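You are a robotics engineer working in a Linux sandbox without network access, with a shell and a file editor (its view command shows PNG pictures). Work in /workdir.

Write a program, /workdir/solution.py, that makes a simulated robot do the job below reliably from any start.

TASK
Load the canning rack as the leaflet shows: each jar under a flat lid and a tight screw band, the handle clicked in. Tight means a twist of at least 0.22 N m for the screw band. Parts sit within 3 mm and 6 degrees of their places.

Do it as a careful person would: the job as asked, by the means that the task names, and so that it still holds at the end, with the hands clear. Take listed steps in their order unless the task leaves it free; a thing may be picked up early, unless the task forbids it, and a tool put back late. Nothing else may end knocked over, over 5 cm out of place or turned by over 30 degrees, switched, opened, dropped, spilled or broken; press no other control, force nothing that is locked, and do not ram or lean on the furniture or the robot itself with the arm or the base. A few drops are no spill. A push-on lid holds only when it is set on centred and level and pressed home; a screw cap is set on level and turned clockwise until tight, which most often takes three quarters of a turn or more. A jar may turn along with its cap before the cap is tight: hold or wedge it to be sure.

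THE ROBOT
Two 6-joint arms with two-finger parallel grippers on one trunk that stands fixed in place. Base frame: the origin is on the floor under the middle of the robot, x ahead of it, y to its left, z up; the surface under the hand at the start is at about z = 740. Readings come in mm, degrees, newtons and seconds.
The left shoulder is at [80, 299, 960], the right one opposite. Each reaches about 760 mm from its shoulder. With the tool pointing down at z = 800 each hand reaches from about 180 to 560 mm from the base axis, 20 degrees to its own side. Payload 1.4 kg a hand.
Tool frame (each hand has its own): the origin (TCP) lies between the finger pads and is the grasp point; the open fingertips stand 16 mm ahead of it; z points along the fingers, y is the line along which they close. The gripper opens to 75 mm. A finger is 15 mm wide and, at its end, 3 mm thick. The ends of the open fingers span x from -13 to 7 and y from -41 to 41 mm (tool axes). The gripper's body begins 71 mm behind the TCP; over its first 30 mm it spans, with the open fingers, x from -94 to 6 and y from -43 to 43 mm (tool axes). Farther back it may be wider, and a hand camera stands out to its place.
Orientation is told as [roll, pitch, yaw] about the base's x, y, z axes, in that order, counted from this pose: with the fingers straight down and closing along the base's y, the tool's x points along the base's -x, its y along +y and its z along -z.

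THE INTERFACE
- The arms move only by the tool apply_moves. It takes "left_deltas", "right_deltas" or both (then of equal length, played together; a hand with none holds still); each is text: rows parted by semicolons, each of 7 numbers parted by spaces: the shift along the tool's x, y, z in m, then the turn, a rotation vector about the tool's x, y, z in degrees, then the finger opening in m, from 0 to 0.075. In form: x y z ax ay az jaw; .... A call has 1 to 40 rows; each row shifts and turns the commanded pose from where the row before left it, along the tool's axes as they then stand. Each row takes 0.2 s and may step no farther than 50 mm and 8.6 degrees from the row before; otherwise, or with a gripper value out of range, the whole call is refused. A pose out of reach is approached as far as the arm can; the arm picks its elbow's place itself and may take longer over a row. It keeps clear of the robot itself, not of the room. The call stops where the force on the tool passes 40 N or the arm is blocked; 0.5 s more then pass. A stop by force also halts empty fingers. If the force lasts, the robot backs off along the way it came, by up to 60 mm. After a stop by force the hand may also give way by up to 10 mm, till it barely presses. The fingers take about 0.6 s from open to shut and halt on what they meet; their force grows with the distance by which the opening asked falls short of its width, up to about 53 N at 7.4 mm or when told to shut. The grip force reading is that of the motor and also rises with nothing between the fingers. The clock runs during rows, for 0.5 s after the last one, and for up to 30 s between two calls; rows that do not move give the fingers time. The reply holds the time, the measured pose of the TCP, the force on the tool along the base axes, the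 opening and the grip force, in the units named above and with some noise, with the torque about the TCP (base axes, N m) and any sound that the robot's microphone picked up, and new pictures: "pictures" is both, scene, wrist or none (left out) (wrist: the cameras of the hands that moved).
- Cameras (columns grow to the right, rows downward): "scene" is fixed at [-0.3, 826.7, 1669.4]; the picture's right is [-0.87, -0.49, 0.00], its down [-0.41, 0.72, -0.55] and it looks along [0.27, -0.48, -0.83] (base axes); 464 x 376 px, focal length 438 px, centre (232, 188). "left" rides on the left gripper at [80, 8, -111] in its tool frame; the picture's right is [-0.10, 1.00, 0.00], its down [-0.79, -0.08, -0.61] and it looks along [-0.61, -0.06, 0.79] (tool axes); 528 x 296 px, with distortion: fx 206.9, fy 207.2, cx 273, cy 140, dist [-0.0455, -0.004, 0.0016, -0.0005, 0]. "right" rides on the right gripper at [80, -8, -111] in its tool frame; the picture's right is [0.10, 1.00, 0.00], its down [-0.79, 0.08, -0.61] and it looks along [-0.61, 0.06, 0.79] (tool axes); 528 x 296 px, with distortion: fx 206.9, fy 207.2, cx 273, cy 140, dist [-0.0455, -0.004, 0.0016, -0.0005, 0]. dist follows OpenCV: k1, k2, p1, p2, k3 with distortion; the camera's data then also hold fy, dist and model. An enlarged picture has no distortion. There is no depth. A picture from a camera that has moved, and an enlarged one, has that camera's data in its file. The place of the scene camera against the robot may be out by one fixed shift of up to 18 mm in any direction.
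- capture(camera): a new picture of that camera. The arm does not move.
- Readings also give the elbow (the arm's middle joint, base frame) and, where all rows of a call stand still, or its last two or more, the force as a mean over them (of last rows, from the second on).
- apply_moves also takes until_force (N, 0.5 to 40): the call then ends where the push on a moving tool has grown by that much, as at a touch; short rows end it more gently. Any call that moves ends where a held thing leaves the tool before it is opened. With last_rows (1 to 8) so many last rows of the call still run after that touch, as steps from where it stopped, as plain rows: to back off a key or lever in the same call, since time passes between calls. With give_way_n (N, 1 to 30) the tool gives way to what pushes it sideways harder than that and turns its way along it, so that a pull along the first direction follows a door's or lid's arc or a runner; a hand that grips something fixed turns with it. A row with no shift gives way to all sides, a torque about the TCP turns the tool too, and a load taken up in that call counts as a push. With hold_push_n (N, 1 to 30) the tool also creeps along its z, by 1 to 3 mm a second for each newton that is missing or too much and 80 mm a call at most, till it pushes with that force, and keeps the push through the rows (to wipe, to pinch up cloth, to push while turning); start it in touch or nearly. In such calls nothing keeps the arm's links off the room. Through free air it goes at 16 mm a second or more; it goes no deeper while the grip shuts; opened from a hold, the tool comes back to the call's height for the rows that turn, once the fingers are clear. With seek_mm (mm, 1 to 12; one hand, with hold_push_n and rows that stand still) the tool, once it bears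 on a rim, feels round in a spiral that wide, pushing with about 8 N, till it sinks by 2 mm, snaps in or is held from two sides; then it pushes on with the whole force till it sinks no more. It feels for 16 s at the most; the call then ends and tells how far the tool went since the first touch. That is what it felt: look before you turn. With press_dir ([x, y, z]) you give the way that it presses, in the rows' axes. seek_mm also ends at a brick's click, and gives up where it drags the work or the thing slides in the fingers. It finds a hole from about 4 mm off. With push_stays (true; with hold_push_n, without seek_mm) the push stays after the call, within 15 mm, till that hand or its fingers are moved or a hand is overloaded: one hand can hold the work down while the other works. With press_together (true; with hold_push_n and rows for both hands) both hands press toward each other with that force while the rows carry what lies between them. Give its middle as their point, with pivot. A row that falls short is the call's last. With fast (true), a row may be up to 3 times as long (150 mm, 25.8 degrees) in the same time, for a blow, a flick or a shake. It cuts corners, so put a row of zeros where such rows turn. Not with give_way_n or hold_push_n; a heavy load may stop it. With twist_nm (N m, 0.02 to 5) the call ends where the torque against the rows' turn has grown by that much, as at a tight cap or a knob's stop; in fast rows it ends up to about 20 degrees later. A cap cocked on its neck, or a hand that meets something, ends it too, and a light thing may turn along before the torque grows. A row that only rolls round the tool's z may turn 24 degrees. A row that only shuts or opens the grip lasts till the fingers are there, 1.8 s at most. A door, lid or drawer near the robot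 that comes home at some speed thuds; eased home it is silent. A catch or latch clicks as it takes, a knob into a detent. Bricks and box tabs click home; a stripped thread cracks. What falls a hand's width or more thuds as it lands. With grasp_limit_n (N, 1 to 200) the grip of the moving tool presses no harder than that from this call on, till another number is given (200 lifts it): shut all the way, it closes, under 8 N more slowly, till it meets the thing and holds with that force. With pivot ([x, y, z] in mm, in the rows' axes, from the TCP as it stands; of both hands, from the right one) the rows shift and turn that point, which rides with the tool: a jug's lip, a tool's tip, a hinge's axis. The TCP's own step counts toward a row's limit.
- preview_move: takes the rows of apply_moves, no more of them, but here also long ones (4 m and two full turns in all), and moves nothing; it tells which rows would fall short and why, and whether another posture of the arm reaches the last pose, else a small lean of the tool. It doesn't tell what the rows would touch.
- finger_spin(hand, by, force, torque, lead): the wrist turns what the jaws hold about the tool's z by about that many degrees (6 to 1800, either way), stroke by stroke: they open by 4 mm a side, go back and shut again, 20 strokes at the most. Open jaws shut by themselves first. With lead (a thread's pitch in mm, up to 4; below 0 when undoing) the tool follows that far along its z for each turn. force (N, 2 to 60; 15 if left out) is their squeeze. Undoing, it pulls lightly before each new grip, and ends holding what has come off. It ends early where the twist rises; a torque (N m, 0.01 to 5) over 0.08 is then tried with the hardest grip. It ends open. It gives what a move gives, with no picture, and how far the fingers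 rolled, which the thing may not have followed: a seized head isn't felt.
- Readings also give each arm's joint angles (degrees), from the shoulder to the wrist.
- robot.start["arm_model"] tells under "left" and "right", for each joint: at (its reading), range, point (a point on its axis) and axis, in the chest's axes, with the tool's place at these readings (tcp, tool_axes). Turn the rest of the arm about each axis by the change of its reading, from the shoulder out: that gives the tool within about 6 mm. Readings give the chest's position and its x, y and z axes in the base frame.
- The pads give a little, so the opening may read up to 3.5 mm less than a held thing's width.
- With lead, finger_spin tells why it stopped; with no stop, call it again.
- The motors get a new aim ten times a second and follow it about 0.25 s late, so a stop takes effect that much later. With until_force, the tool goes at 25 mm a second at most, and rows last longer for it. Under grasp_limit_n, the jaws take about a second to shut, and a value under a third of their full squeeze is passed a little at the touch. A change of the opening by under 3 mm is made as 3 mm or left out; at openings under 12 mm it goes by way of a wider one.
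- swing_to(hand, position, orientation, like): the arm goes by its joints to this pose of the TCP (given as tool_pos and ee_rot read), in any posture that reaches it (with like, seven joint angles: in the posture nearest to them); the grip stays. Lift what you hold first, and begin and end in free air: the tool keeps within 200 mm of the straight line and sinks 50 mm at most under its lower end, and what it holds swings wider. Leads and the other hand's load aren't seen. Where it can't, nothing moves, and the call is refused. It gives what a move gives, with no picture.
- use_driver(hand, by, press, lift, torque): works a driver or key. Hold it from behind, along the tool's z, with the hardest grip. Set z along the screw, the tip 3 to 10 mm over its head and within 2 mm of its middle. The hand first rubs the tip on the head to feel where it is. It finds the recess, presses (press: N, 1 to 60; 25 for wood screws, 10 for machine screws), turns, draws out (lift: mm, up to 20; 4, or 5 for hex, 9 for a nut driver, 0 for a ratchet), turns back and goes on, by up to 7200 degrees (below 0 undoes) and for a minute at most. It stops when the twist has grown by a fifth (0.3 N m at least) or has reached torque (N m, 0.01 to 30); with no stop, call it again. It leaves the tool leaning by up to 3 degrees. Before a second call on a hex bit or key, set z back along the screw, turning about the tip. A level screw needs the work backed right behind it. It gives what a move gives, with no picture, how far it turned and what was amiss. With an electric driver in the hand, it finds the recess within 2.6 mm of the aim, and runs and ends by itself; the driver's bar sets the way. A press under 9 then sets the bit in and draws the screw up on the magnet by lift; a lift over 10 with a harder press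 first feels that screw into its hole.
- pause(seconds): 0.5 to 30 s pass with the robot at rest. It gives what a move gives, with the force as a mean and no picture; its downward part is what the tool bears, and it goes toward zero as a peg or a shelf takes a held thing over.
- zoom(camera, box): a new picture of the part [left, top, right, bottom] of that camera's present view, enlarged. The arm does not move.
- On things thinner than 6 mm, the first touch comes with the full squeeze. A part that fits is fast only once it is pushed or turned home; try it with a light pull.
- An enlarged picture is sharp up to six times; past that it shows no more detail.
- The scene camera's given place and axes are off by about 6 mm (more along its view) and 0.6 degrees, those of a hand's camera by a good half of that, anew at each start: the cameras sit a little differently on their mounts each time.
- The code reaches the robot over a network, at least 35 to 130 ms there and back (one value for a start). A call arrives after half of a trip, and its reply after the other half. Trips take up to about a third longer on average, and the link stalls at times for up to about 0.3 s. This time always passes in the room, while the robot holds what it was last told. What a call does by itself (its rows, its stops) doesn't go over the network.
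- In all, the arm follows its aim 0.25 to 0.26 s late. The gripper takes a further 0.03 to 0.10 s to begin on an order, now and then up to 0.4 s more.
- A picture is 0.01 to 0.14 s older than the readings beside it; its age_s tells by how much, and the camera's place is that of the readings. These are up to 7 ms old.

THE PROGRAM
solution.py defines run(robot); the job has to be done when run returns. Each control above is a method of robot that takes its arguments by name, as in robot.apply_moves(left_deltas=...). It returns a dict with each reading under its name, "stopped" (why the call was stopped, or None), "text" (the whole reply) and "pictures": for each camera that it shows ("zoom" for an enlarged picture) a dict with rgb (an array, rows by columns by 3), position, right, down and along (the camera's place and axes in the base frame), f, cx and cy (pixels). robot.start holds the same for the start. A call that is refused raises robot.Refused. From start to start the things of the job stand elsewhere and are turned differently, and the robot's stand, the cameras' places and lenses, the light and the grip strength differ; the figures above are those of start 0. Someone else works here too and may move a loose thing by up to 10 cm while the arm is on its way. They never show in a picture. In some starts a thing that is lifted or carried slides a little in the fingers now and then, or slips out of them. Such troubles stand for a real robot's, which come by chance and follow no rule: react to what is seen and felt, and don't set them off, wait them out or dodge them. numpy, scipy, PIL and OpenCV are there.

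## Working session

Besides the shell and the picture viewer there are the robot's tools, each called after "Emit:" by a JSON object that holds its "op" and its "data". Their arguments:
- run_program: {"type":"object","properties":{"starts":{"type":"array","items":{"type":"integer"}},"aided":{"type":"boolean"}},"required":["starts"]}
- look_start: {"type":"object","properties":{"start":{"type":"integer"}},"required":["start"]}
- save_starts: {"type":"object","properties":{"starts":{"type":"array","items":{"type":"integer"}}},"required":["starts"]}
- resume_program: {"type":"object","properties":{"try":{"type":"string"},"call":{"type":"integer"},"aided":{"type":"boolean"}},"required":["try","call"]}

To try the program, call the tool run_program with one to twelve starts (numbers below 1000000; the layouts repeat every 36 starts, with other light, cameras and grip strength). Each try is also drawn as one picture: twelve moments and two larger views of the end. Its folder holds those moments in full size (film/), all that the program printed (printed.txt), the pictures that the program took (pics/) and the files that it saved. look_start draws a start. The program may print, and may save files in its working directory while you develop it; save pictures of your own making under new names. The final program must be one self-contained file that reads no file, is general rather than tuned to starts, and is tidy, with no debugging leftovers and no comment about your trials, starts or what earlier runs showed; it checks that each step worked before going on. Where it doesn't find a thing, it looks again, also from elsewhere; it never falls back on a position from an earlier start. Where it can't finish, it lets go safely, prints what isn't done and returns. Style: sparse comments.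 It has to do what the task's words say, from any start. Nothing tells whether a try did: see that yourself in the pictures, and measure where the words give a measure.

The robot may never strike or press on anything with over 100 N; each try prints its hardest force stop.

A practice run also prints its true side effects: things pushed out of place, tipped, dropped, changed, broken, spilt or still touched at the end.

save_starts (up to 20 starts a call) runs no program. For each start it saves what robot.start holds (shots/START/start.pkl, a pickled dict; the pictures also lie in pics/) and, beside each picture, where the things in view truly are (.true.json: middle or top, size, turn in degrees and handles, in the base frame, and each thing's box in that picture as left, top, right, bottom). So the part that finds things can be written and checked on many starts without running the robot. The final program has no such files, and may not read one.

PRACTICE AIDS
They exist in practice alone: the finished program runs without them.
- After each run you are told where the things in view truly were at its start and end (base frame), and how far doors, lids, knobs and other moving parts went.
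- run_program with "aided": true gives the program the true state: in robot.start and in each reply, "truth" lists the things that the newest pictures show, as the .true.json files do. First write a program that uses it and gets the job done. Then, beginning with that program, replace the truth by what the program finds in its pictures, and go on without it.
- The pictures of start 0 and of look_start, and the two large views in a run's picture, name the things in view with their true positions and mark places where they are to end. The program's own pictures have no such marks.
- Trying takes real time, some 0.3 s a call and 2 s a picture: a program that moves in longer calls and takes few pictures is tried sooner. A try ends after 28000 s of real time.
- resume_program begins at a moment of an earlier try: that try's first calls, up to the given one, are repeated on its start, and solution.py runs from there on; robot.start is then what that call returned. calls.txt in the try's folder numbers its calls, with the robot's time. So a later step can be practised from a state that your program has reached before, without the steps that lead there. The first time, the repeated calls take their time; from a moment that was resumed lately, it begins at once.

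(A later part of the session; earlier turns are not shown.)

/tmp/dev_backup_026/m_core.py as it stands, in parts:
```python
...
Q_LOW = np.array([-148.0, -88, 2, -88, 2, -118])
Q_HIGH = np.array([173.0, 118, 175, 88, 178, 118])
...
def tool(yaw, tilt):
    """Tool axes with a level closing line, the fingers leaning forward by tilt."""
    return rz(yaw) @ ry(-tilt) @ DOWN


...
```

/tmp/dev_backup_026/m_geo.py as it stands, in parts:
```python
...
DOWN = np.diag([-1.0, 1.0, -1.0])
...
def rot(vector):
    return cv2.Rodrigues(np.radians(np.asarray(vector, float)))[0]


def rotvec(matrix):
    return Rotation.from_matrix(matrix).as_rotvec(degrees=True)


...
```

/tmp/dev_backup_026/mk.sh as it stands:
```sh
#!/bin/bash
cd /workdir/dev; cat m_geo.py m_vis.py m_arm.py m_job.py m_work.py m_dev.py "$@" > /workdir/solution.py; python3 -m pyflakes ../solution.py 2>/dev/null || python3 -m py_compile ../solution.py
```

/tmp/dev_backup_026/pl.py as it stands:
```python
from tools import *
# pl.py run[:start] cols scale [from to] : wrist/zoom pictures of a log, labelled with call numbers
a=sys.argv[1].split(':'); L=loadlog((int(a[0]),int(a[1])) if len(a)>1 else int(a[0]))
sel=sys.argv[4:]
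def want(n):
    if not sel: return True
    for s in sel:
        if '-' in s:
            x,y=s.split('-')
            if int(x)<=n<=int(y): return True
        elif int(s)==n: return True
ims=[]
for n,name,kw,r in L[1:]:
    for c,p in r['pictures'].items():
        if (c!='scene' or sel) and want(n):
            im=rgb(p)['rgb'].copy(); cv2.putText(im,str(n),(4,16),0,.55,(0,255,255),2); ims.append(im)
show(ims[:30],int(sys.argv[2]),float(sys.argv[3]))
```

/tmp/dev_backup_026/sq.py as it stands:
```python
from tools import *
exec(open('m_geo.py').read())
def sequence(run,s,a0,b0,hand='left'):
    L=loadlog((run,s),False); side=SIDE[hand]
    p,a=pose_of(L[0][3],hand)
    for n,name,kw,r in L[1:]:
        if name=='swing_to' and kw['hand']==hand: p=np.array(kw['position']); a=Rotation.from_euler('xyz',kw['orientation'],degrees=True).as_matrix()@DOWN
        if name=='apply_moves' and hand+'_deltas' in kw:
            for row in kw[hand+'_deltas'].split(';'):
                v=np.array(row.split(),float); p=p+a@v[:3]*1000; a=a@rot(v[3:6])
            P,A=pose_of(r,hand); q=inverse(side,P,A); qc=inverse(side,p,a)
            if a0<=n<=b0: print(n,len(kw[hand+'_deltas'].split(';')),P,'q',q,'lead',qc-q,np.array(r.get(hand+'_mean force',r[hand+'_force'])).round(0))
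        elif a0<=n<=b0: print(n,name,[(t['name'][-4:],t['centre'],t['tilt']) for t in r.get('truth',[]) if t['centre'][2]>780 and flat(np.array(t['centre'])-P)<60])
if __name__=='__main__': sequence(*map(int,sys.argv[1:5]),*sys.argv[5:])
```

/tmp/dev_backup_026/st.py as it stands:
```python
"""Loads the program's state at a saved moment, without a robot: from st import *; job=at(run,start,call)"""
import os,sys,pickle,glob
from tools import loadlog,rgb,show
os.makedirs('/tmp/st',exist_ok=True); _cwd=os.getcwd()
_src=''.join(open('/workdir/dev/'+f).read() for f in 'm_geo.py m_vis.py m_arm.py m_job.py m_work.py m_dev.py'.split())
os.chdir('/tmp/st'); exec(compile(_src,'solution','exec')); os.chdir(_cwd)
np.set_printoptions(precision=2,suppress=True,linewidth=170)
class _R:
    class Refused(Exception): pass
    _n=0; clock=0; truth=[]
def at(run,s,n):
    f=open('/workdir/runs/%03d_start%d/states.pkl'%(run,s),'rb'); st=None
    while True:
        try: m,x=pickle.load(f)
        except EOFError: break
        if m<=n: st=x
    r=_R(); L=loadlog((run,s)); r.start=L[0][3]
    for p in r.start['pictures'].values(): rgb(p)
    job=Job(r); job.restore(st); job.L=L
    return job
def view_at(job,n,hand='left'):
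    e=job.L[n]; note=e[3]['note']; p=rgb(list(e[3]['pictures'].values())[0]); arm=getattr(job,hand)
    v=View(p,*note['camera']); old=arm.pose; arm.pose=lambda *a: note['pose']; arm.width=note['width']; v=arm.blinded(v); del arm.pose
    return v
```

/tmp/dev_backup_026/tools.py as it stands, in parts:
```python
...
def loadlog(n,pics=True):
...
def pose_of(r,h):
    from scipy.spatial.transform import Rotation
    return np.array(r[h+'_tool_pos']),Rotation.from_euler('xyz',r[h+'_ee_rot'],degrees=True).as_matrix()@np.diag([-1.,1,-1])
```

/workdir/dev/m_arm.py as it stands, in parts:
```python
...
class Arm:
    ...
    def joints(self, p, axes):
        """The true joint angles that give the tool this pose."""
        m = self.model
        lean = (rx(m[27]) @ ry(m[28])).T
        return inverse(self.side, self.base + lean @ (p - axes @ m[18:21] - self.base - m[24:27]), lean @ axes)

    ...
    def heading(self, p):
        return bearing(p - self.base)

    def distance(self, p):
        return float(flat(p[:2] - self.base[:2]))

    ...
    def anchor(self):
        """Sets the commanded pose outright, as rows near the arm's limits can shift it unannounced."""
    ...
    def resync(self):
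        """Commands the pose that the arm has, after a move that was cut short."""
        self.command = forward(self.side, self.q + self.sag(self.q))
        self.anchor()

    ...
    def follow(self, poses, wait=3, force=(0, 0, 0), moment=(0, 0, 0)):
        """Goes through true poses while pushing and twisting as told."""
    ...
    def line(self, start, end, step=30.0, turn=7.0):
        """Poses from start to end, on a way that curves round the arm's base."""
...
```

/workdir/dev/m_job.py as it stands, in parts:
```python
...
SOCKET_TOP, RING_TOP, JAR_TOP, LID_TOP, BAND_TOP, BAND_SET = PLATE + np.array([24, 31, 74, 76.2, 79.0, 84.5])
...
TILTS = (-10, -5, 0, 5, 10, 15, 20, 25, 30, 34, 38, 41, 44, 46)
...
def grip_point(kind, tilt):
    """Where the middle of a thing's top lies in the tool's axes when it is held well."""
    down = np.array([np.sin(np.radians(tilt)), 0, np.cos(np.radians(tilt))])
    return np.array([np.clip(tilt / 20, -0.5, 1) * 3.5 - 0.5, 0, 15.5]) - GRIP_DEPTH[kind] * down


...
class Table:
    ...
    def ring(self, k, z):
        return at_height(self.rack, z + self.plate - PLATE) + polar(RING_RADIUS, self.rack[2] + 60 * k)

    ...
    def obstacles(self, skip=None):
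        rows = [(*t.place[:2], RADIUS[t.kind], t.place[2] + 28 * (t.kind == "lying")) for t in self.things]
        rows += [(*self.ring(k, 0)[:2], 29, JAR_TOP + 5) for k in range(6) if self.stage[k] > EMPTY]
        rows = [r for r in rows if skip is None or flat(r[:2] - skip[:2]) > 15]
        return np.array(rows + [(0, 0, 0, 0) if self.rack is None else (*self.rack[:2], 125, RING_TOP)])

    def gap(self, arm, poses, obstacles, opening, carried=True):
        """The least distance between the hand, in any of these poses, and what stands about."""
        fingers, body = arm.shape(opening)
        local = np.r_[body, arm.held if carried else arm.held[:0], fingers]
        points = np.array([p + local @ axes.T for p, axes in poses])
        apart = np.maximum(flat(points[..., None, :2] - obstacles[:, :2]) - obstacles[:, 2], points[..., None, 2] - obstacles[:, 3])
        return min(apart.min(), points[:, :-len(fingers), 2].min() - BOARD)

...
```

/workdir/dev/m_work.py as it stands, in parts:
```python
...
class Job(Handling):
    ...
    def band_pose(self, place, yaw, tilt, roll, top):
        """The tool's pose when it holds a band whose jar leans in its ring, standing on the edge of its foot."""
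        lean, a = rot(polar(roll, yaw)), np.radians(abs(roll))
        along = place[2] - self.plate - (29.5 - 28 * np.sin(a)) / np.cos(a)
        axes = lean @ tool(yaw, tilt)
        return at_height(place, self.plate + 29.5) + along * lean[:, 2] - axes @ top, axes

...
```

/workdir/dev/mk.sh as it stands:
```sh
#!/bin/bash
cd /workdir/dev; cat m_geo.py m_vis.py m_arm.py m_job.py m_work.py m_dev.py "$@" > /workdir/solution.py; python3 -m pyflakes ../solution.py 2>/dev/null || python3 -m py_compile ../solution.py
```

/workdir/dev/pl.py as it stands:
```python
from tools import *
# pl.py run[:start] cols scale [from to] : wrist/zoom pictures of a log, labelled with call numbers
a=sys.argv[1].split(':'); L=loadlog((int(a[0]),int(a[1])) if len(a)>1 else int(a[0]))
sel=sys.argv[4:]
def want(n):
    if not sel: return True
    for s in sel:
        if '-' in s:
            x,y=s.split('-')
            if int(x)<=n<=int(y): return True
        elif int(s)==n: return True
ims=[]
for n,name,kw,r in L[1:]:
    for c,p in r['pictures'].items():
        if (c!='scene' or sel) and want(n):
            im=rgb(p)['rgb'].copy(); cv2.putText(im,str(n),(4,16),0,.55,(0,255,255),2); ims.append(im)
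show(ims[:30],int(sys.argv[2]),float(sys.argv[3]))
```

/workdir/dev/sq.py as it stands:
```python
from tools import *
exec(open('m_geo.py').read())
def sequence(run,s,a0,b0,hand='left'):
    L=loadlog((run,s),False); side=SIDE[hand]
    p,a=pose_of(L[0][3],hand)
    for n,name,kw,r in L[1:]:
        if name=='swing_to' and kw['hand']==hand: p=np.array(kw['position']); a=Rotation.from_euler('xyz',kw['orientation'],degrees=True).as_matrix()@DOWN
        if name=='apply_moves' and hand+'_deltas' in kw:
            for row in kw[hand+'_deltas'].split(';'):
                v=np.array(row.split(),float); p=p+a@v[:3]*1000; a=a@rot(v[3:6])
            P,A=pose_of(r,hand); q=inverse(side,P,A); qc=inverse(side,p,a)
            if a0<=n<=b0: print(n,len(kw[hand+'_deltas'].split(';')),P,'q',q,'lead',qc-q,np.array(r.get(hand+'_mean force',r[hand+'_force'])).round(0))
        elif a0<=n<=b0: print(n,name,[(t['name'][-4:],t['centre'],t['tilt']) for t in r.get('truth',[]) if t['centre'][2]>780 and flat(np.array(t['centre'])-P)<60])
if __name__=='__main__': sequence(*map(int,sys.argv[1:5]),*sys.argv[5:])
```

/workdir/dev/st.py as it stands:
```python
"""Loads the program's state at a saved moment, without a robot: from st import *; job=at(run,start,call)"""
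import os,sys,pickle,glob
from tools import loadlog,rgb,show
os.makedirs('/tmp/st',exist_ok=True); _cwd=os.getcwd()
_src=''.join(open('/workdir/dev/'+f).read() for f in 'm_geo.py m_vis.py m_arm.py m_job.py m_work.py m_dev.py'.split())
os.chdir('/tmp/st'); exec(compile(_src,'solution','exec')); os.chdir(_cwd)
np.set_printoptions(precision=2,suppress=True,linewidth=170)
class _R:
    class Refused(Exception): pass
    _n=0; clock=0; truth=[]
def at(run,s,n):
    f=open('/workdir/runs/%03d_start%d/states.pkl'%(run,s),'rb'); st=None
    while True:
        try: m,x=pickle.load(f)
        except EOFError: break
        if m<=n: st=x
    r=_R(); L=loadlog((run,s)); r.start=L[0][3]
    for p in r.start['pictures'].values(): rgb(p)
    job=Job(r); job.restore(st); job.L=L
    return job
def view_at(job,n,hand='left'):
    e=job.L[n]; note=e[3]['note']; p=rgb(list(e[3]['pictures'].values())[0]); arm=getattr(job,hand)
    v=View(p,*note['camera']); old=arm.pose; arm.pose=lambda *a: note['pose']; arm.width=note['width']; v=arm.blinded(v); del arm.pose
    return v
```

```bash
cd /workdir/runs; for d in 027_start{4,7,8,9,11,12,13} 026_start* 024_start{0,12}; do [ -f $d/notes.txt ] && grep -E "pick left handle| rod | land | push " $d/notes.txt | cut -d' ' -f3- | tr '\n' ';' | cut -c1-620 | sed "s/^/$d /" ; done | grep push; cd ../dev; python3 sq.py 27 17 786 812 | cut -c1-170; python3 pl.py 27:17 3 1.0 787 788 791 1012 1015 1248
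```

```text
027_start4 pick left handle [573.3 418.5 911.9] (19.91 13.20 25);rod 24.95 [-0.2 3.0 -0.0] 0.86 True;land [0.00 0.00 0.00] [-0.3 0.9 -1.8] -12.30;push 8 [2.3 3.7 -21.9] True;
027_start7 pick left handle [615.2 467.7 911.5] (30.46 16.91 38);rod 37.62 [5.0 1.3 -0.0] 0.59 False;land [0.00 0.00 0.00] [-0.78 -1.17 -0.82] -20.91;push 8 [-1.9 0.1 -20.8] False;push 12 [1.2 0.2 -20.4] False;push 16 [3.6 0.5 -21.6] True;
027_start8 pick left handle [625.9 513.0 911.4] (32.91 20.60 41);rod 41.82 [2.7 2.7 0.0] 0.64 False;land [0.00 0.00 0.00] [0.1 1.5 1.8] 2.46;land [0.00 0.00 0.00] [-2.7 -0.9 -0.6] -18.26;push 8 [-4.0 3.9 -18.1] False;push 12 [-2.7 5.1 -21.0] False;push 16 [0.4 4.2 -22.3] True;
027_start9 pick left handle [563.2 462.2 911.6] (21.85 17.76 30);rod 30.43 [0.02 -0.43 0.00] 0.66 False;land [0.00 0.00 0.00] [-0.1 -1.1 -1.8] -15.61;push 8 [1.8 0.0 -21.8] True;
027_start11 pick left handle [521.1 523.3 911.0] (14.82 25.96 20);rod 20.31 [-0.01 -0.30 0.00] 0.95 True;land [0.00 0.00 0.00] [0.77 -0.04 1.48] 1.80;land [0.00 0.00 0.00] [0.15 -0.81 1.48] 1.55;land [-2.2 0.0 0.0] [-1.7 -0.5 0.7] -9.20;push 8 [-5.3 1.2 -22.2] True;
027_start12 pick left handle [616.4 427.6 912.1] (28.00 12.71 38);rod 38.39 [4.2 0.3 -0.0] 0.67 False;land [0.00 0.00 0.00] [0.9 0.7 1.8] 2.41;land [0.00 0.00 0.00] [-2.5 -0.1 -0.9] -19.33;push 8 [-1.9 1.9 -19.8] False;push 12 [3.7 0.2 -20.2] False;push 16 [5.0 0.0 -21.4] True;
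027_start13 pick left handle [526.7 420.7 911.6] (9.97 14.29 15);rod 16.27 [0.4 -2.3 -0.0] 0.91 True;land [0.00 0.00 0.00] [0.29 -0.43 -0.65] -9.68;push 8 [-0.8 -1.2 -22.6] True;
024_start0 pick left handle [499.2 523.6 911.4] (10.00 26.80 20);rod 19.60 [-0.01 -0.88 -0.00] 0.89 True;land [0.00 0.00 0.00] [-0.9 1.0 -6.7] -20.99;push 8 [-6.3 0.4 -23.1] False;push 12 [4.2 -0.4 -23.4] True;
024_start12 pick left handle [617.3 427.2 912.5] (28.00 12.73 38);rod 38.09 [3.8 0.0 -0.0] 0.74 False;land [0.00 0.00 0.00] [-2.7 0.4 -5.3] -20.30;push 8 [-1.4 1.0 -20.5] False;push 12 [4.8 -0.5 -20.9] False;push 16 [6.6 -0.9 -22.4] True;
786 swing_to [(' jar', [305.0, 317.0, 784.0], 0), (' lid', [305.0, 317.0, 821.0], 0), ('band', [305.0, 317.0, 818.0], 0)]
787 zoom [(' jar', [305.0, 317.0, 784.0], 0), (' lid', [305.0, 317.0, 821.0], 0), ('band', [305.0, 317.0, 818.0], 0)]
788 zoom [(' jar', [305.0, 317.0, 784.0], 0), (' lid', [305.0, 317.0, 821.0], 0), ('band', [305.0, 317.0, 818.0], 0)]
789 5 [375.5 293.  942.2] q [  3.33   2.17 110.81  48.06  93.24  -2.53] lead [ 0.33  0.23  0.86 -3.24  0.6   0.76] [-1.  0. -0.]
790 swing_to []
791 zoom []
792 4 [383.1 292.3 926.5] q [  3.37   2.56 114.4   41.88  93.26  -2.46] lead [ 0.24  0.62  0.63 -1.2   0.57  0.65] [0. 0. 0.]
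793 3 [387.8 292.3 927.2] q [  3.34   2.59 114.43  40.72  93.26  -2.56] lead [ 0.03 -0.18 -0.17 -0.03  0.04  0.09] [-0. -0. -1.]
794 3 [387.8 292.2 927.3] q [  3.36   2.5  114.52  40.62  93.26  -2.54] lead [-0.02 -0.07 -0.24 -0.22  0.04 -0.03] [-0.  0. -0.]
795 3 [388.5 293.4 927.5] q [  3.24   2.54 114.46  40.53  93.45  -2.56] lead [ 0.12 -0.2  -0.09 -0.23 -0.06  0.  ] [-0. -0. -0.]
796 3 [388.4 293.  927.5] q [  3.21   2.53 114.45  40.55  93.28  -2.49] lead [ 0.03 -0.15 -0.15 -0.23 -0.07 -0.08] [-1.  1. -1.]
797 3 [388.4 292.6 927.3] q [  3.23   2.54 114.48  40.51  93.14  -2.57] lead [-0.01 -0.17 -0.18 -0.16  0.09  0.07] [-0.  0. -0.]
798 4 [386.8 292.6 914.8] q [  3.26   4.93 114.4   40.6   93.2   -2.49] lead [-0.03  0.96  0.46  0.43 -0.16 -0.05] [-0.  0.  1.]
799 5 [384.9 292.5 905.6] q [  3.28   6.39 114.74  40.32  93.17  -2.49] lead [-0.02  0.93  0.95  1.76 -0.35  0.11] [ 1. -0.  0.]
800 4 [375.3 293.4 894. ] q [  3.2    4.36 119.91  36.18  93.17  -2.36] lead [-0.25  0.39  2.17  0.78 -0.85  0.76] [2. 0. 6.]
801 2 [375.6 293.7 894.3] q [  3.19   4.31 119.91  36.12  93.26  -2.37] lead [-0.25  0.44  0.52  0.61 -0.51  0.43] [0. 1. 2.]
802 6 [377.6 294.2 934. ] q [  3.07   1.89 113.17  44.78  93.23  -2.38] lead [-0.24 -1.16 -1.54  1.21 -0.45  0.25] [ 1. -0. -2.]
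803 3 [383.2 293.9 926.7] q [  3.04   2.57 114.33  41.94  93.18  -2.39] lead [-0.34  0.6   0.69 -1.26 -0.52  0.58] [-0. -0. -0.]
804 3 [387.7 292.7 927.7] q [  3.18   2.55 114.33  40.86  93.11  -2.43] lead [-0.14 -0.13 -0.14 -0.12  0.06  0.03] [-1. -0. -1.]
805 3 [388.3 293.5 927.9] q [  3.18   2.57 114.3   40.76  93.41  -2.43] lead [-0.   -0.18 -0.11 -0.29 -0.09 -0.02] [ 0.  0. -0.]
806 3 [388.3 293.1 927.8] q [  3.15   2.58 114.3   40.75  93.2   -2.46] lead [ 0.03 -0.17 -0.15 -0.28  0.08  0.02] [ 1.  0. -0.]
807 3 [388.8 292.2 927.8] q [  3.25   2.53 114.4   40.52  93.09  -2.46] lead [-0.1  -0.1  -0.24 -0.06  0.09 -0.01] [ 1. -0. -1.]
808 3 [388.9 292.9 927.9] q [  3.28   2.62 114.27  40.64  93.4   -2.43] lead [-0.03 -0.25 -0.03 -0.33 -0.06 -0.04] [-0.  1. -1.]
809 4 [387.2 292.7 916.1] q [  3.29   4.86 114.2   40.78  93.3   -2.46] lead [-0.01  1.22  0.45  0.39 -0.01  0.06] [-1.  0.  3.]
810 5 [387.  292.5 915.8] q [  3.27   4.92 114.18  40.84  93.2   -2.47] lead [ 0.01  2.32  1.31  1.43 -0.29  0.12] [-2. -0.  8.]
811 3 [382.8 293.6 921.8] q [  3.09   2.41 115.73  40.32  93.18  -2.34] lead [-0.18 -1.18  0.74 -0.8  -0.45  0.55] [ 2. -0.  0.]
812 3 [384.4 293.6 921.8] q [  3.13   2.58 115.59  40.08  93.29  -2.3 ] lead [-0.03 -0.32 -0.01 -0.25 -0.06 -0.05] [ 0.  0. -1.]
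```

View /workdir/dev/sheet.png

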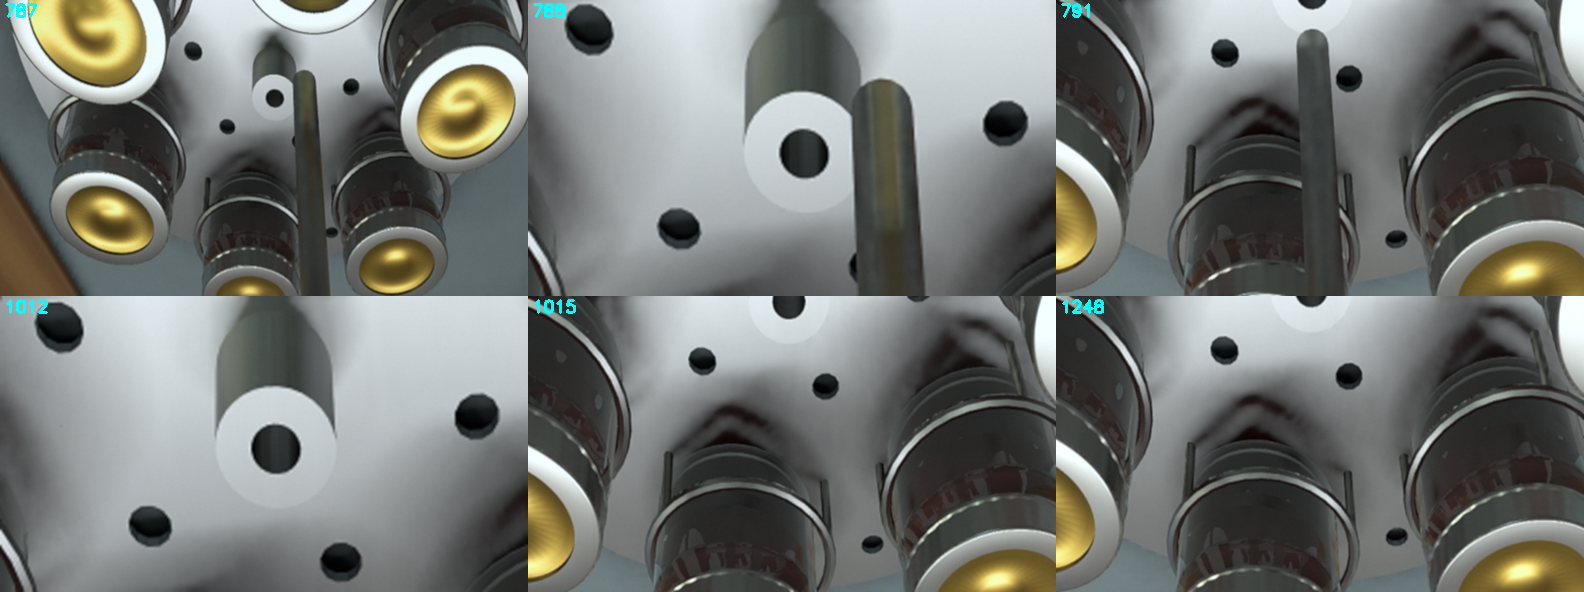

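```bash
cd /workdir/runs; grep -vE "travel|scan|cal " 027_start18/notes.txt | sed -n '/lying/,/pick left lid/p' | cut -c1-200 | head -50
```

```text
206 260s lying 0.59 [557.0 741.7 773.0] 87.00
206 260s lying grip 25.00 [22.9 -46.3 74.1] False
211 267s width 58.50
211 267s TROUBLE the fingers missed the jar
213 270s == 3 (1 1 1 0 1 1)
216 274s lying 0.58 [563.0 741.7 773.0] 84.00
216 274s lying grip 25.00 [21.6 -46.6 71.3] False
222 283s width 59.30
222 283s TROUBLE the fingers missed the jar
224 285s == 3 (1 1 1 0 1 1)
227 289s lying 0.59 [562.0 744.7 773.0] 84.00
227 289s lying grip 25.00 [21.6 -46.6 71.3] False
236 302s width 59.50
236 302s TROUBLE the fingers missed the jar
238 304s == 3 (1 1 1 0 1 1)
241 307s lying 0.54 [539.0 744.7 773.0] 87.00
244 310s lying 0.57 [539.0 744.7 773.0] 87.00
244 310s lying grip 13.00 [26.6 -43.3 85.8] False
250 319s width 55.10
251 320s lay down 10 [358.5 573.7 777.3]
261 341s lying 0.78 [371.3 587.9 778.0] 315.00
264 344s lying 0.80 [371.3 585.9 778.0] 312.00
264 344s lying grip -37.00 [51.3 -22.8 123.7] True
269 353s width 54.60
279 372s put down jar [348.2 449.3 824.0] [1.7 -1.1 -0.1]
   identify jar [351.1 448.9 826.1] [1.1 0.6 2.1] share 0.73/0.5 lean [0.00 0.00 0.00]
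285 379s pick left jar [351.1 448.9 826.1] (0.00 27.08 10)
287 382s at [-0.65 0.54 0.27] 119.63
288 384s width 54.60
292 389s hold [-5.0 -0.0 -14.5] [-5.1 -0.3 -12.7] 0.95 [-0.63 -0.25 0.00]
293 389s track 6 [-1.3 -1.6 0.0] 746.45
297 395s over ring [0.3 -0.2 9.4]
298 397s in ring [0.6 -0.1 -11.3]
299 398s down [0.62 -0.10 -0.22]
   identify jar [449.3 233.6 820.0] [1.25 0.03 -0.44] share 0.99/0.5 lean [-0.00 0.00 0.00]
302 402s == 0 (1 1 1 1 1 1)
   identify lid [445.7 -147.1 772.5] [-7.5 -2.0 0.5] share 0.94/0.5 lean [0.82 1.44 0.00]
305 406s pick left lid [445.7 -147.1 772.5] (24.41 -48.54 34)
```

```bash
cd /workdir/runs; grep -vE "travel|scan|cal |identify|regrip|before|stroke " 027_start7/notes.txt | sed -n '/pick left band/,$p' | cut -c1-150 | sed -e 's/rack (.*//' | head -150
```

```text
312 392s pick left band [545.8 -110.9 763.9] (40.93 -39.68 41)
316 397s at [0.48 0.50 0.11] 52.34
317 399s width 53.40
321 404s hold [-3.2 -0.0 8.3] [-3.7 -0.1 9.2] 0.97 [-0.63 0.45 0.00]
321 404s target lid [-0.13 1.24 -1.17] 0.25 (616 260 821 -121 0)
326 411s hook 0.00 40.82 [0.1 -0.1 -3.3] 62.28
327 412s   drawn [-2.8 -0.3 -3.7]
328 414s   level [-4.2 0.5 -5.1]
329 414s hold [-3.7 -0.1 9.2] [-2.9 0.0 8.0] 0.96 [-0.2 -3.4 0.0]
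330 414s   depth 4.79 3.39 (jar (613 259 785 -159 3) band (611 259 824 43 3) rel -158.00 
332 416s strokes 44 130.00
335 419s band height 3.44 0.00
343 433s band height 1.63 1.81
353 450s band height -0.18 3.62
363 466s band height -1.58 5.02
372 482s band height -1.91 5.35
372 482s wedge plan 30 -1 30.00
382 493s wedge -14.00 11.84 0.15 (jar (616 261 788 103 13) band (616 269 821 -59 13) rel -162.00 
384 494s wedge -18.00 12.98 0.20 (jar (616 262 788 100 14) band (617 270 821 -62 14) rel -162.00 
398 517s band height -1.85 5.28
398 517s wedge plan 30 -1 30.00
407 527s wedge -14.00 11.81 0.15 (jar (616 262 788 -14 13) band (616 269 821 -177 13) rel -163.00 
409 528s wedge -18.00 13.17 0.21 (jar (616 262 788 -17 14) band (617 270 821 180 14) rel -163.00 
423 551s band height -1.70 5.14
423 551s wedge plan 30 -1 30.00
431 560s wedge -14.00 11.53 0.16 (jar (616 261 788 -167 13) band (617 269 821 30 13) rel -163.00 
433 561s wedge -18.00 12.88 0.20 (jar (616 261 788 -170 14) band (617 269 821 26 14) rel -164.00 
449 586s band height -1.63 5.07
449 586s wedge plan 30 -1 30.00
456 594s wedge -14.00 11.96 0.13 (jar (616 261 788 55 13) band (616 269 821 -108 13) rel -163.00 
458 595s wedge -18.00 13.15 0.16 (jar (616 262 788 52 14) band (617 270 821 -111 14) rel -163.00 
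474 620s band height -1.74 5.17
474 620s wedge plan 30 -1 30.00
481 627s wedge -14.00 11.96 0.16 (jar (616 261 788 -79 13) band (616 269 821 117 13) rel -164.00 
483 629s wedge -18.00 13.31 0.16 (jar (616 262 788 -83 14) band (617 270 821 114 14) rel -163.00 
498 652s band height -1.66 5.10
498 652s wedge plan 30 -1 30.00
505 660s wedge -14.00 11.66 0.15 (jar (616 262 788 143 13) band (616 269 821 -21 13) rel -164.00 
507 662s wedge -18.00 13.09 0.26 (jar (616 262 788 140 14) band (617 270 821 -24 14) rel -164.00 
523 686s band height -1.75 5.19
523 686s wedge plan 30 -1 30.00
531 696s wedge -14.00 11.88 0.15 (jar (616 261 788 -8 12) band (616 269 821 -173 12) rel -165.00 
533 697s wedge -18.00 13.33 0.20 (jar (616 261 788 -12 13) band (617 269 821 -177 13) rel -165.00 
546 717s TROUBLE the band does not go down its thread
548 720s == 0 (4 3 3 3 3 3)
548 720s strokes 44 130.00
551 725s band height -1.39 0.00
562 742s band height -1.80 0.41
562 742s wedge plan 30 -1 30.00
570 751s wedge -14.00 12.13 0.28 (jar (616 262 788 90 14) band (616 270 821 -73 14) rel -163.00 
572 752s wedge -18.00 13.73 0.46 (jar (617 261 788 88 14) band (618 270 821 -76 14) rel -164.00 
588 777s band height -1.57 0.18
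588 777s wedge plan 34 -1 40.00
596 786s wedge -14.00 11.78 0.16 (jar (616 261 788 -29 13) band (616 269 821 166 13) rel -165.00 
598 787s wedge -18.00 12.82 0.21 (jar (617 261 788 -32 13) band (617 269 821 163 13) rel -165.00 
600 788s wedge -22.00 13.46 0.33 (jar (616 262 788 -35 14) band (617 270 821 160 14) rel -165.00 
602 790s wedge -26.00 14.40 0.37 (jar (616 262 789 -38 15) band (617 271 821 157 15) rel -165.00 
604 791s wedge -30.00 15.31 0.42 (jar (616 262 789 -40 16) band (616 272 822 155 16) rel -165.00 
620 816s band height -1.82 0.43
620 816s wedge plan 30 -1 30.00
628 825s wedge -14.00 11.56 0.17 (jar (616 261 788 173 12) band (616 269 821 7 12) rel -166.00 
630 826s wedge -18.00 13.10 0.21 (jar (617 261 788 170 13) band (617 269 821 4 13) rel -166.00 
644 848s band height -1.62 0.23
644 848s wedge plan 34 -1 40.00
653 858s wedge -14.00 12.05 0.17 (jar (615 261 788 33 13) band (616 269 821 -133 13) rel -166.00 
655 860s wedge -18.00 13.28 0.21 (jar (616 261 788 29 14) band (617 269 821 -136 14) rel -165.00 
657 861s wedge -22.00 14.18 0.31 (jar (616 262 788 26 14) band (617 270 821 -139 14) rel -165.00 
659 862s wedge -26.00 15.30 0.49 (jar (616 262 789 24 15) band (617 271 821 -141 15) rel -165.00 
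661 863s wedge -30.00 16.78 0.64 (jar (616 262 789 23 16) band (617 271 822 -144 16) rel -167.00 
667 870s tight ([-0.8 -2.1 -2.0] 0.15) (jar (616 256 784 5 0) band (616 256 818 -161 0) rel -166.00 
679 889s band height -1.63 0.24
679 889s wedge plan 34 -1 40.00
687 898s wedge -14.00 11.93 0.14 (jar (617 261 788 -120 13) band (617 269 821 75 13) rel -165.00 
689 899s wedge -18.00 13.22 0.19 (jar (617 261 788 -123 13) band (617 269 821 71 13) rel -166.00 
691 901s wedge -22.00 13.84 0.36 (jar (617 261 788 -126 14) band (618 270 821 68 14) rel -166.00 
693 902s wedge -26.00 14.57 0.41 (jar (616 262 789 -129 15) band (618 270 821 65 15) rel -166.00 
695 903s wedge -30.00 15.51 0.51 (jar (616 262 789 -132 16) band (617 271 821 62 16) rel -166.00 
709 926s band height -1.65 0.27
709 926s wedge plan 30 -1 30.00
719 937s wedge -14.00 11.81 0.16 (jar (616 261 788 102 13) band (616 269 821 -65 13) rel -167.00 
721 939s wedge -18.00 12.98 0.20 (jar (616 261 788 98 14) band (617 270 821 -68 14) rel -166.00 
737 964s band height -1.50 0.11
737 964s wedge plan 34 -1 40.00
745 972s wedge -14.00 12.08 0.17 (jar (616 261 788 -11 13) band (616 269 821 -178 13) rel -167.00 
747 974s wedge -18.00 13.19 0.17 (jar (616 261 788 -15 13) band (617 269 821 178 13) rel -167.00 
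749 975s wedge -22.00 14.05 0.36 (jar (616 262 788 -18 14) band (617 270 821 175 14) rel -167.00 
751 976s wedge -26.00 14.95 0.65 (jar (616 262 789 -20 15) band (617 271 821 173 15) rel -167.00 
757 982s tight ([-1.1 -2.0 -2.1] 0.11) (jar (616 256 784 -38 0) band (616 256 818 155 0) rel -167.00 
772 1005s band height -1.72 0.33
772 1005s wedge plan 30 -1 30.00
780 1014s wedge -14.00 12.04 0.20 (jar (616 262 788 -158 13) band (616 269 821 35 13) rel -167.00 
782 1015s wedge -18.00 13.65 0.40 (jar (617 261 788 -161 14) band (617 270 821 32 14) rel -167.00 
795 1036s band height -1.70 0.31
795 1036s wedge plan 30 -1 30.00
804 1047s wedge -14.00 12.14 0.24 (jar (616 262 788 69 14) band (616 270 821 -98 14) rel -167.00 
806 1048s wedge -18.00 13.83 0.44 (jar (617 261 788 66 14) band (617 270 821 -101 14) rel -167.00 
820 1070s band height -1.61 0.22
820 1070s wedge plan 34 -1 45.00
829 1080s wedge -14.00 11.60 0.19 (jar (616 261 788 -75 13) band (615 269 821 118 13) rel -167.00 
831 1081s wedge -18.00 13.00 0.21 (jar (616 261 788 -79 14) band (617 269 821 115 14) rel -166.00 
833 1083s wedge -22.00 13.97 0.28 (jar (616 262 788 -82 15) band (616 270 821 112 15) rel -166.00 
835 1084s wedge -26.00 14.87 0.29 (jar (616 262 789 -85 16) band (616 271 822 108 16) rel -167.00 
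837 1085s wedge -30.00 16.21 0.52 (jar (616 262 789 -87 17) band (615 272 822 106 17) rel -167.00 
839 1086s wedge -34.00 17.63 0.83 (jar (616 262 789 -88 18) band (615 273 822 105 18) rel -167.00 
845 1093s tight ([-1.2 -3.1 -1.9] 0.19) (jar (616 256 784 -107 0) band (616 256 818 86 0) rel -167.00 
845 1093s == 5 (5 3 3 3 3 3)
848 1097s pick left band [636.8 29.6 763.0] (42.59 -9.45 46)
850 1100s at [-0.35 -0.10 0.05] 59.89
851 1102s width 52.90
855 1106s hold [-4.3 0.0 9.0] [-6.0 -0.1 10.5] 0.96 [0.12 0.61 0.00]
855 1106s target lid [-0.5 -1.9 -0.9] 0.16 (583 178 821 -140 0)
861 1114s hook 0.00 46.03 [1.7 -1.3 4.4] 81.16
862 1115s   drawn [-2.9 0.5 -4.0]
863 1116s   level [-4.3 1.3 -5.8]
864 1116s hold [-6.0 -0.1 10.5] [-5.0 0.0 9.1] 0.80 [-0.3 -3.1 0.0]
865 1116s   depth 5.42 3.12 (jar (579 180 785 -113 3) band (616 256 818 85 0) rel -162.00 
867 1118s strokes 30 130.00
870 1121s band height 3.27 0.00
879 1136s band height 1.38 1.89
886 1149s band height -0.30 3.57
894 1163s band height -1.65 4.92
902 1178s band height -1.67 4.94
902 1178s wedge plan 30 -1 80.00
912 1188s wedge -14.00 12.52 0.35 (jar (578 182 788 99 13) band (616 256 818 85 0) rel -14.00 
914 1189s wedge -18.00 14.23 0.40 (jar (579 183 788 96 14) band (616 256 818 85 0) rel -11.00 
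916 1190s wedge -22.00 15.38 0.53 (jar (579 183 788 96 14) band (616 256 818 85 0) rel -11.00 
922 1197s tight ([-2.0 -1.4 -1.8] 0.07) (jar (582 179 784 80 0) band (616 256 818 85 0) rel 5.00 
922 1197s == 1 (5 3 3 3 3 5)
925 1200s pick left band [542.6 9.1 763.5] (20.01 -30.45 30)
927 1203s at [-0.2 -0.2 2.0] 67.24
928 1204s width 53.70
932 1209s hold [-0.5 0.0 8.6] [-0.6 -0.0 8.5] 0.75 [0.31 -0.18 -0.00]
932 1209s target lid [1.2 0.1 -1.8] 0.94 (565 326 821 -120 0)
936 1216s hook 0.00 29.87 [-0.6 1.4 -1.5] 60.40
937 1217s   drawn [-4.0 -0.3 -1.9]
938 1219s   level [-5.9 -0.4 -4.4]
939 1220s   wiggled [-5.7 0.2 -4.0]
940 1220s hold [-0.6 -0.0 8.5] [-0.5 -0.1 8.2] 0.86 [0.1 -2.6 -0.0]
941 1220s   depth 3.84 2.61 (jar (562 325 785 -147 2) band (561 325 824 113 2) rel -100.00 
944 1223s   lifted 12 [4.5 0.4 1.0] (jar (566 326 784 -148 0) band (560 325 850 113 2) rel -99.00 
947 1224s hold [-0.5 -0.1 8.2] [-0.6 -0.0 8.5] 0.76 [0.02 -0.66 0.00]
947 1224s target lid [2.7 -0.9 -1.4] 0.48 (567 325 821 -118 0)
950 1229s hook 0.00 26.92 [-0.7 0.2 -2.1] 51.55
951 1231s   drawn [-4.9 0.8 -2.4]
952 1232s   level [-7.7 0.9 -4.9]
953 1232s hold [-0.6 -0.0 8.5] [-0.2 0.0 7.8] 0.84 [-0.1 -3.3 -0.0]
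954 1232s   depth 4.40 3.26 (jar (562 326 785 -150 3) band (560 326 824 113 3) rel -97.00 
956 1234s strokes 15 155.00
959 1238s band height 3.69 0.00
967 1253s band height 1.86 1.83
```

```bash
cd /workdir/dev; python3 sq.py 27 2 496 504 | cut -c1-150; cat > t_far.py <<'E'
from st import *
import sys
run,s,n,k=map(int,sys.argv[1:5])
job=at(run,s,n); arm=job.left; place=job.ring(k,BAND_TOP); print(place,arm.distance(place),arm.heading(place),job.stage)
obs=job.obstacles(place)
for roll in (0,16,-16):
  print('roll',roll)
  for tilt in TILTS[6:]:
    row=''
    for turn in range(95,-96,-5):
        pose=job.band_pose(place,arm.heading(place)+turn,tilt,roll,grip_point('band',tilt))
        q=arm.joints(*pose)-arm.model[:6]; g=job.gap(arm,[pose],obs,66,False)
        lim=np.nonzero((q<Q_LOW+3)|(q>Q_HIGH-3))[0]
        c='_' if q[2]<20 else str(lim[0]) if len(lim) else 'E' if q[2]<30 else 'G' if g<2 else 'e' if q[2]<42.5 else 'g' if g<6 else '.'
        row+=c
    print('%3d'%tilt,row)
E
python3 t_far.py 27 2 340 5; python3 t_far.py 27 7 340 0
```

```text
496 12 [651.6 207.6 838.6] q [ 14.75  61.7   49.38  37.45 121.31  42.14] lead [ 0.3   2.02 -2.24  2.2   1.29  1.46] [-5.  2.  0.]
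497 swing_to [(' jar', [656.0, 220.0, 784.0], 0), (' lid', [656.0, 220.0, 821.0], 0)]
498 zoom [(' jar', [656.0, 220.0, 784.0], 0), (' lid', [656.0, 220.0, 821.0], 0)]
499 3 [649.7 210.7 836.2] q [ 14.71  62.02  49.21  38.15 122.26  43.  ] lead [ 0.06  0.2  -0.41  0.33 -0.1   0.1 ] [-1. -0.  1.]
500 1 [649.8 210.6 836.4] q [ 14.72  62.06  49.09  38.24 122.27  43.01] lead [ 0.06  0.16 -0.29  0.24 -0.1   0.09] [-0.  0.  0.]
501 zoom [(' jar', [656.0, 220.0, 784.0], 0), (' lid', [656.0, 220.0, 821.0], 0)]
502 8 [642.4 229.7 835.4] q [  7.69  49.54  74.73  14.9  100.59  31.  ] lead [-0.39  2.85  3.3   9.48 -1.82 -1.78] [ 4. -1.  9.]
503 3 [645.5 231.4 839.3] q [ 6.38 49.19 74.99 13.7  96.06 28.22] lead [-0.26  4.08  3.15 10.05 -1.52 -1.81] [-1.  0.  1.]
504 swing_to [(' jar', [655.0, 225.0, 789.0], 15), (' lid', [653.0, 233.0, 824.0], 15)]
[657.34 219.64 827.07] 602.7231503271287 -7.661950405125081 [3, 3, 3, 3, 3, 3]
roll 0
 20 _______________________________________
 25 _______________________________________
 30 _____________EeeeeeeeeeeeE_____________
 34 ___________ee.............ee___________
 38 _________Ee.................eE_________
 41 ________Ee...................eE________
 44 ________e..ggggggggggggggggggge________
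 46 ________e..GGGGGGGGGGGGGGGGGGGG________
roll 16
 20 _________________________Eeeeg......eee
 25 _____________________Eeegggggg......eeE
 30 __________________Ee....ggggg.......eE_
 34 ________________Ee......ggggg.......eE_
 38 _______________e........ggggg.......e__
 41 ______________e.....ggggggggg.......e__
 44 _____________e..ggggggggggggggggg...e__
 46 ____________e...GGGGGggGGGggGGGGG...E__
roll -16
 20 eee........eeE_________________________
 25 Eee............eeE_____________________
 30 _Ee.............gggeE__________________
 34 _Ee..............ggggeE________________
 38 __e..............ggggg.e_______________
 41 __e..............ggggggge______________
 44 __E.......GGGGGggGGGggGGGG_____________
 46 __E.......GGGGGGGGGGGGGGGGG____________
[616.47 255.86 826.13] 558.2154985914513 -4.535255001675505 [3, 3, 3, 3, 3, 3]
roll 0
 20 _______________EEEEEEEEEE______________
 25 _________Eeee.............eeeE_________
 30 _______Ee.....................eE_______
 34 ______Ee.......................eE______
 38 ______e.........................e______
 41 ______e.........................eE_____
 44 _____E...........................E_____
 46 _____eggggGGGGggGGGGggGGGGg......e_____
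roll 16
 20 ____________________eegg...............
 25 _________________eeggggg...............
 30 _______________e..gggggg...............
 34 _____________e....gggggg...............
 38 ____________e.....ggggg................
 41 ___________e...gggggggg...............e
 44 __________E....gggggggg...............e
 46 __________eggggggggggggggggg..........E
roll -16
 20 ..........gggggg.ee____________________
 25 ...........ggggg....ee_________________
 30 ...........ggggg.......eE______________
 34 ...........ggggg.........e_____________
 38 ...........gggggg.........e____________
 41 e..........ggggggggg.......e___________
 44 5....ggggg.ggggggggggg......E__________
 46 5....GGGGGggGGGGgGGGGGgg....e__________
```

```bash
cd /workdir/dev; cat > t_off.py <<'E'
from tools import *
exec(open('m_geo.py').read())
def offs(run,s,hand='left'):
    L=loadlog((run,s),False); p,a=pose_of(L[0][3],hand); out=[]
    for n,name,kw,r in L[1:]:
        if 'left_tool_pos' not in r: continue
        if name=='swing_to' and kw['hand']==hand: p=np.array(kw['position']); a=Rotation.from_euler('xyz',kw['orientation'],degrees=True).as_matrix()@DOWN
        if name=='apply_moves' and hand+'_deltas' in kw:
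            rows=kw[hand+'_deltas'].split(';'); mv=0
            for row in rows:
                v=np.array(row.split(),float); p=p+a@v[:3]*1000; a=a@rot(v[3:6]); mv+=np.linalg.norm(v[:3])*1000
            P,A=pose_of(r,hand)
            if 'out of reach' not in r['text'] and not (r['stopped'] and 'left the' in r['stopped']): out.append((np.linalg.norm(p-P),np.linalg.norm(rotvec(a@A.T)),n,len(rows),mv,bool(r['stopped']),r[hand+'_force']))
    return out
for s in (2,7,18,12,8):
    o=offs(27,s); print(s,'blocked',[(round(x[0]),round(x[1]),x[3]) for x in o if x[5]][:9]); print('   top free',[(round(x[0]),round(x[1]),x[2],x[3]) for x in sorted(o,reverse=True,key=lambda x:x[0]) if not x[5]][:9])
    print('   short free',[(round(x[0]),round(x[1]),x[2],x[3]) for x in sorted(o,reverse=True,key=lambda x:x[0]) if not x[5] and x[3]<=3][:6])
E
python3 t_off.py
```

```text
2 blocked [(101, 18, 3), (101, 18, 3), (97, 17, 3), (96, 16, 3), (99, 17, 3), (100, 18, 3), (100, 17, 3), (101, 18, 3), (96, 16, 3)]
   top free [(98, 16, 384, 3), (97, 16, 983, 3), (97, 16, 958, 3), (97, 16, 560, 3), (97, 16, 453, 3), (97, 16, 751, 3), (96, 16, 408, 3), (96, 15, 922, 15), (96, 15, 657, 15)]
   short free [(98, 16, 384, 3), (97, 16, 983, 3), (97, 16, 958, 3), (97, 16, 560, 3), (97, 16, 453, 3), (97, 16, 751, 3)]
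7 blocked []
   top free [(105, 19, 1290, 4), (88, 14, 828, 3), (88, 15, 595, 3), (87, 14, 686, 3), (87, 15, 830, 3), (87, 14, 743, 7), (87, 14, 594, 7), (87, 14, 651, 7), (86, 14, 744, 3)]
   short free [(88, 14, 828, 3), (88, 15, 595, 3), (87, 14, 686, 3), (87, 15, 830, 3), (86, 14, 744, 3), (86, 14, 652, 3)]
18 blocked []
   top free [(91, 17, 486, 3), (90, 16, 485, 7), (86, 15, 488, 3), (81, 14, 490, 3), (81, 13, 496, 3), (80, 14, 492, 3), (78, 13, 494, 3), (75, 11, 463, 19), (74, 11, 453, 19)]
   short free [(91, 17, 486, 3), (86, 15, 488, 3), (81, 14, 490, 3), (81, 13, 496, 3), (80, 14, 492, 3), (78, 13, 494, 3)]
12 blocked []
   top free [(101, 19, 847, 4), (79, 15, 846, 4), (73, 17, 460, 3), (73, 16, 458, 3), (72, 12, 353, 7), (72, 15, 456, 3), (71, 15, 454, 3), (70, 15, 452, 3), (68, 15, 450, 3)]
   short free [(73, 17, 460, 3), (73, 16, 458, 3), (72, 15, 456, 3), (71, 15, 454, 3), (70, 15, 452, 3), (68, 15, 450, 3)]
8 blocked []
   top free [(110, 21, 857, 4), (82, 16, 856, 4), (63, 12, 855, 4), (63, 11, 438, 7), (62, 11, 439, 3), (61, 11, 441, 3), (60, 11, 443, 3), (60, 12, 447, 3), (59, 11, 445, 3)]
   short free [(62, 11, 439, 3), (61, 11, 441, 3), (60, 11, 443, 3), (60, 12, 447, 3), (59, 11, 445, 3), (57, 11, 371, 3)]
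```

```bash
cd /workdir/dev; python3 sq.py 27 8 855 858 | cut -c1-150; python3 sq.py 27 7 1288 1291 | cut -c1-150;  python3 sq.py 27 2 383 384 | cut -c1-150; python3 sq.py 27 2 983 983 | cut -c1-150; python3 sq.py 27 18 485 490 | grep lead| cut -c1-150; for n in $(grep -E "^[0-9]+ !! apply_moves stopped" ../runs/027_start2/notes.txt | cut -d' ' -f1); do python3 sq.py 27 2 $n $n | cut -c1-150; done
```

```text
855 4 [459.5 288.5 904.4] q [  1.42   3.21 129.44   0.86  89.4   -0.19] lead [-0.32  1.6   2.6   8.03 -0.96 -0.64] [4. 0. 7.]
856 4 [465.9 290.5 900. ] q [  0.81   6.12 125.86   3.93  88.51  -0.71] lead [-0.14  4.44  2.7   8.65 -0.27 -0.45] [-2. -1. 14.]
857 4 [467.6 290.1 897. ] q [  0.75   7.   125.39   3.92  88.2   -0.83] lead [-0.1   5.35  4.3  11.31 -0.03 -0.51] [-2. -1. 19.]
858 4 [471.2 289.1 903.2] q [  0.9    6.46 125.21   3.34  88.3   -0.7 ] lead [-0.25  0.7   0.55 -0.02 -0.12 -0.57] [-0. -1.  3.]
1288 4 [514.  246.7 894.7] q [  6.82  19.7  107.14  14.45  91.4    4.  ] lead [0.41 2.08 2.64 5.89 0.45 0.52] [3. 0. 8.]
1289 4 [519.9 246.7 893.5] q [  6.71  21.93 103.53  17.43  91.32   3.99] lead [ 0.12  5.28  2.7   6.81 -0.21  0.24] [-2.  1. 14.]
1290 4 [522.5 248.1 891.1] q [  6.48  23.1  102.06  18.52  91.23   3.85] lead [-0.07  6.09  4.3   8.66 -0.68 -0.2 ] [-4. -0. 19.]
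1291 4 [525.5 247.7 895.2] q [  6.43  22.76 102.02  17.89  91.09   3.92] lead [-0.02  0.63  0.42  0.43 -0.34 -0.27] [-3. -1.  5.]
383 7 [642.4 229.3 832.1] q [ 6.3  52.41 68.37 21.53 94.43 25.97] lead [-0.45  3.16  2.79  8.54 -0.68 -1.52] [ 4. -1.  9.]
384 3 [643.5 231.3 830.7] q [ 5.11 53.34 66.82 22.53 90.27 23.07] lead [-0.28  5.31  2.34  8.58 -0.52 -1.62] [-1.  0. 10.]
983 3 [644.  232.  834.3] q [ 5.06 53.5  65.48 24.09 90.35 23.04] lead [-0.36  5.33  2.5   8.05 -0.62 -1.72] [-1. -1. 10.]
485 7 [601.9 243.  838.4] q [  5.17  38.74  95.76   0.88  79.55 -30.85] lead [ 0.5   2.77  3.32  9.94  1.63 -0.52] [ 4. -1.  8.]
486 3 [600.7 245.5 838.2] q [  4.78  38.54  96.02   1.49  78.08 -35.61] lead [-0.48  3.21  2.63 10.77  0.45 -0.34] [ 1.  0. 10.]
488 3 [599.8 245.8 838.1] q [  4.45  38.45  96.09   2.23  76.17 -40.35] lead [-0.63  3.39  2.39  9.46  0.79 -0.19] [ 2. -1.  9.]
490 3 [598.8 246.1 838.1] q [  4.15  38.17  96.79   2.04  74.5  -44.42] lead [-0.72  3.53  2.08  8.67  1.05 -0.82] [ 0. -2.  8.]
503 3 [645.5 231.4 839.3] q [ 6.38 49.19 74.99 13.7  96.06 28.22] lead [-0.26  4.08  3.15 10.05 -1.52 -1.81] [-1.  0.  1.]
581 3 [646.2 232.1 838.3] q [ 6.41 49.25 75.29 13.1  96.53 28.57] lead [-0.21  4.04  2.87 10.57 -1.83 -2.16] [-1.  0.  0.]
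638 3 [645.5 231.4 840.2] q [ 6.37 49.23 74.62 14.19 95.98 28.04] lead [-0.29  4.17  2.98  9.24 -1.42 -1.7 ] [-1.  1.  2.]
696 3 [644.6 234.8 838.7] q [ 5.49 48.27 77.55 11.06 94.52 30.18] lead [-0.34  4.73  1.87  9.63 -1.93 -1.73] [-0.  0.  3.]
781 3 [645.3 230.4 839.1] q [ 6.52 49.17 75.1  13.58 96.22 28.22] lead [-0.35  4.26  2.71 10.05 -1.57 -1.85] [-1.  0.  1.]
848 3 [645.4 230.9 839.1] q [ 6.49 49.21 75.   13.68 96.29 28.21] lead [-0.32  4.16  2.91 10.19 -1.62 -1.84] [-1.  1.  1.]
905 3 [644.3 230.2 836.3] q [ 6.55 49.35 75.31 13.44 96.19 28.18] lead [-0.28  3.92  3.33  9.74 -1.52 -1.71] [-2.  0.  3.]
1005 3 [646.3 232.  839. ] q [ 6.4  49.43 74.6  13.92 96.38 28.22] lead [-0.18  4.02  3.16 10.03 -1.65 -1.86] [-1.  1.  2.]
1072 3 [647.  232.1 840.6] q [ 6.41 49.48 74.09 14.42 96.48 28.23] lead [-0.34  4.4   2.63  8.95 -1.82 -1.99] [-1.  0.  2.]
```

```bash
cd /workdir/dev; cat > d_prev.py <<'E'


def run(robot):
    import re
    out=open('prev.txt','w',buffering=1)
    job=Job(robot); arm=job.left; arm.resync()
    arm.follow(arm.line(arm.pose(),(np.array([330.,60,960]),tool(-45,5))),2); arm.anchor()
    p0,a0=arm.command
    def ask(poses):
        p,a=p0,a0; rows=[]
        for g,b in poses:
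            rows.append(' '.join('%.6f'%v for v in (*(a.T@(g-p)/1000),*rotvec(a.T@b),0.065))); p,a=g,b
        try: return robot.preview_move(left_deltas=';'.join(rows))['text']
        except robot.Refused as e: return 'REFUSED '+str(e)
    for y,z in ((30,786),(-100,786),(180,835)):
        for tilt in (-40,-25,-10,0,10,25,40):
            for yaw in (-135,-120,-105,-90,-75,-60,-45,-20,0):
                a=tool(yaw,tilt)
                t=ask([(np.array([330.,y,z]),a),(np.array([130.,y,z]),a)])
                out.write(f'{y} {z} {tilt} {yaw} | '+t.replace('\n',' | ')[:420]+'\n')
E
./mk.sh d_prev.py
```

```text
(no output)
```

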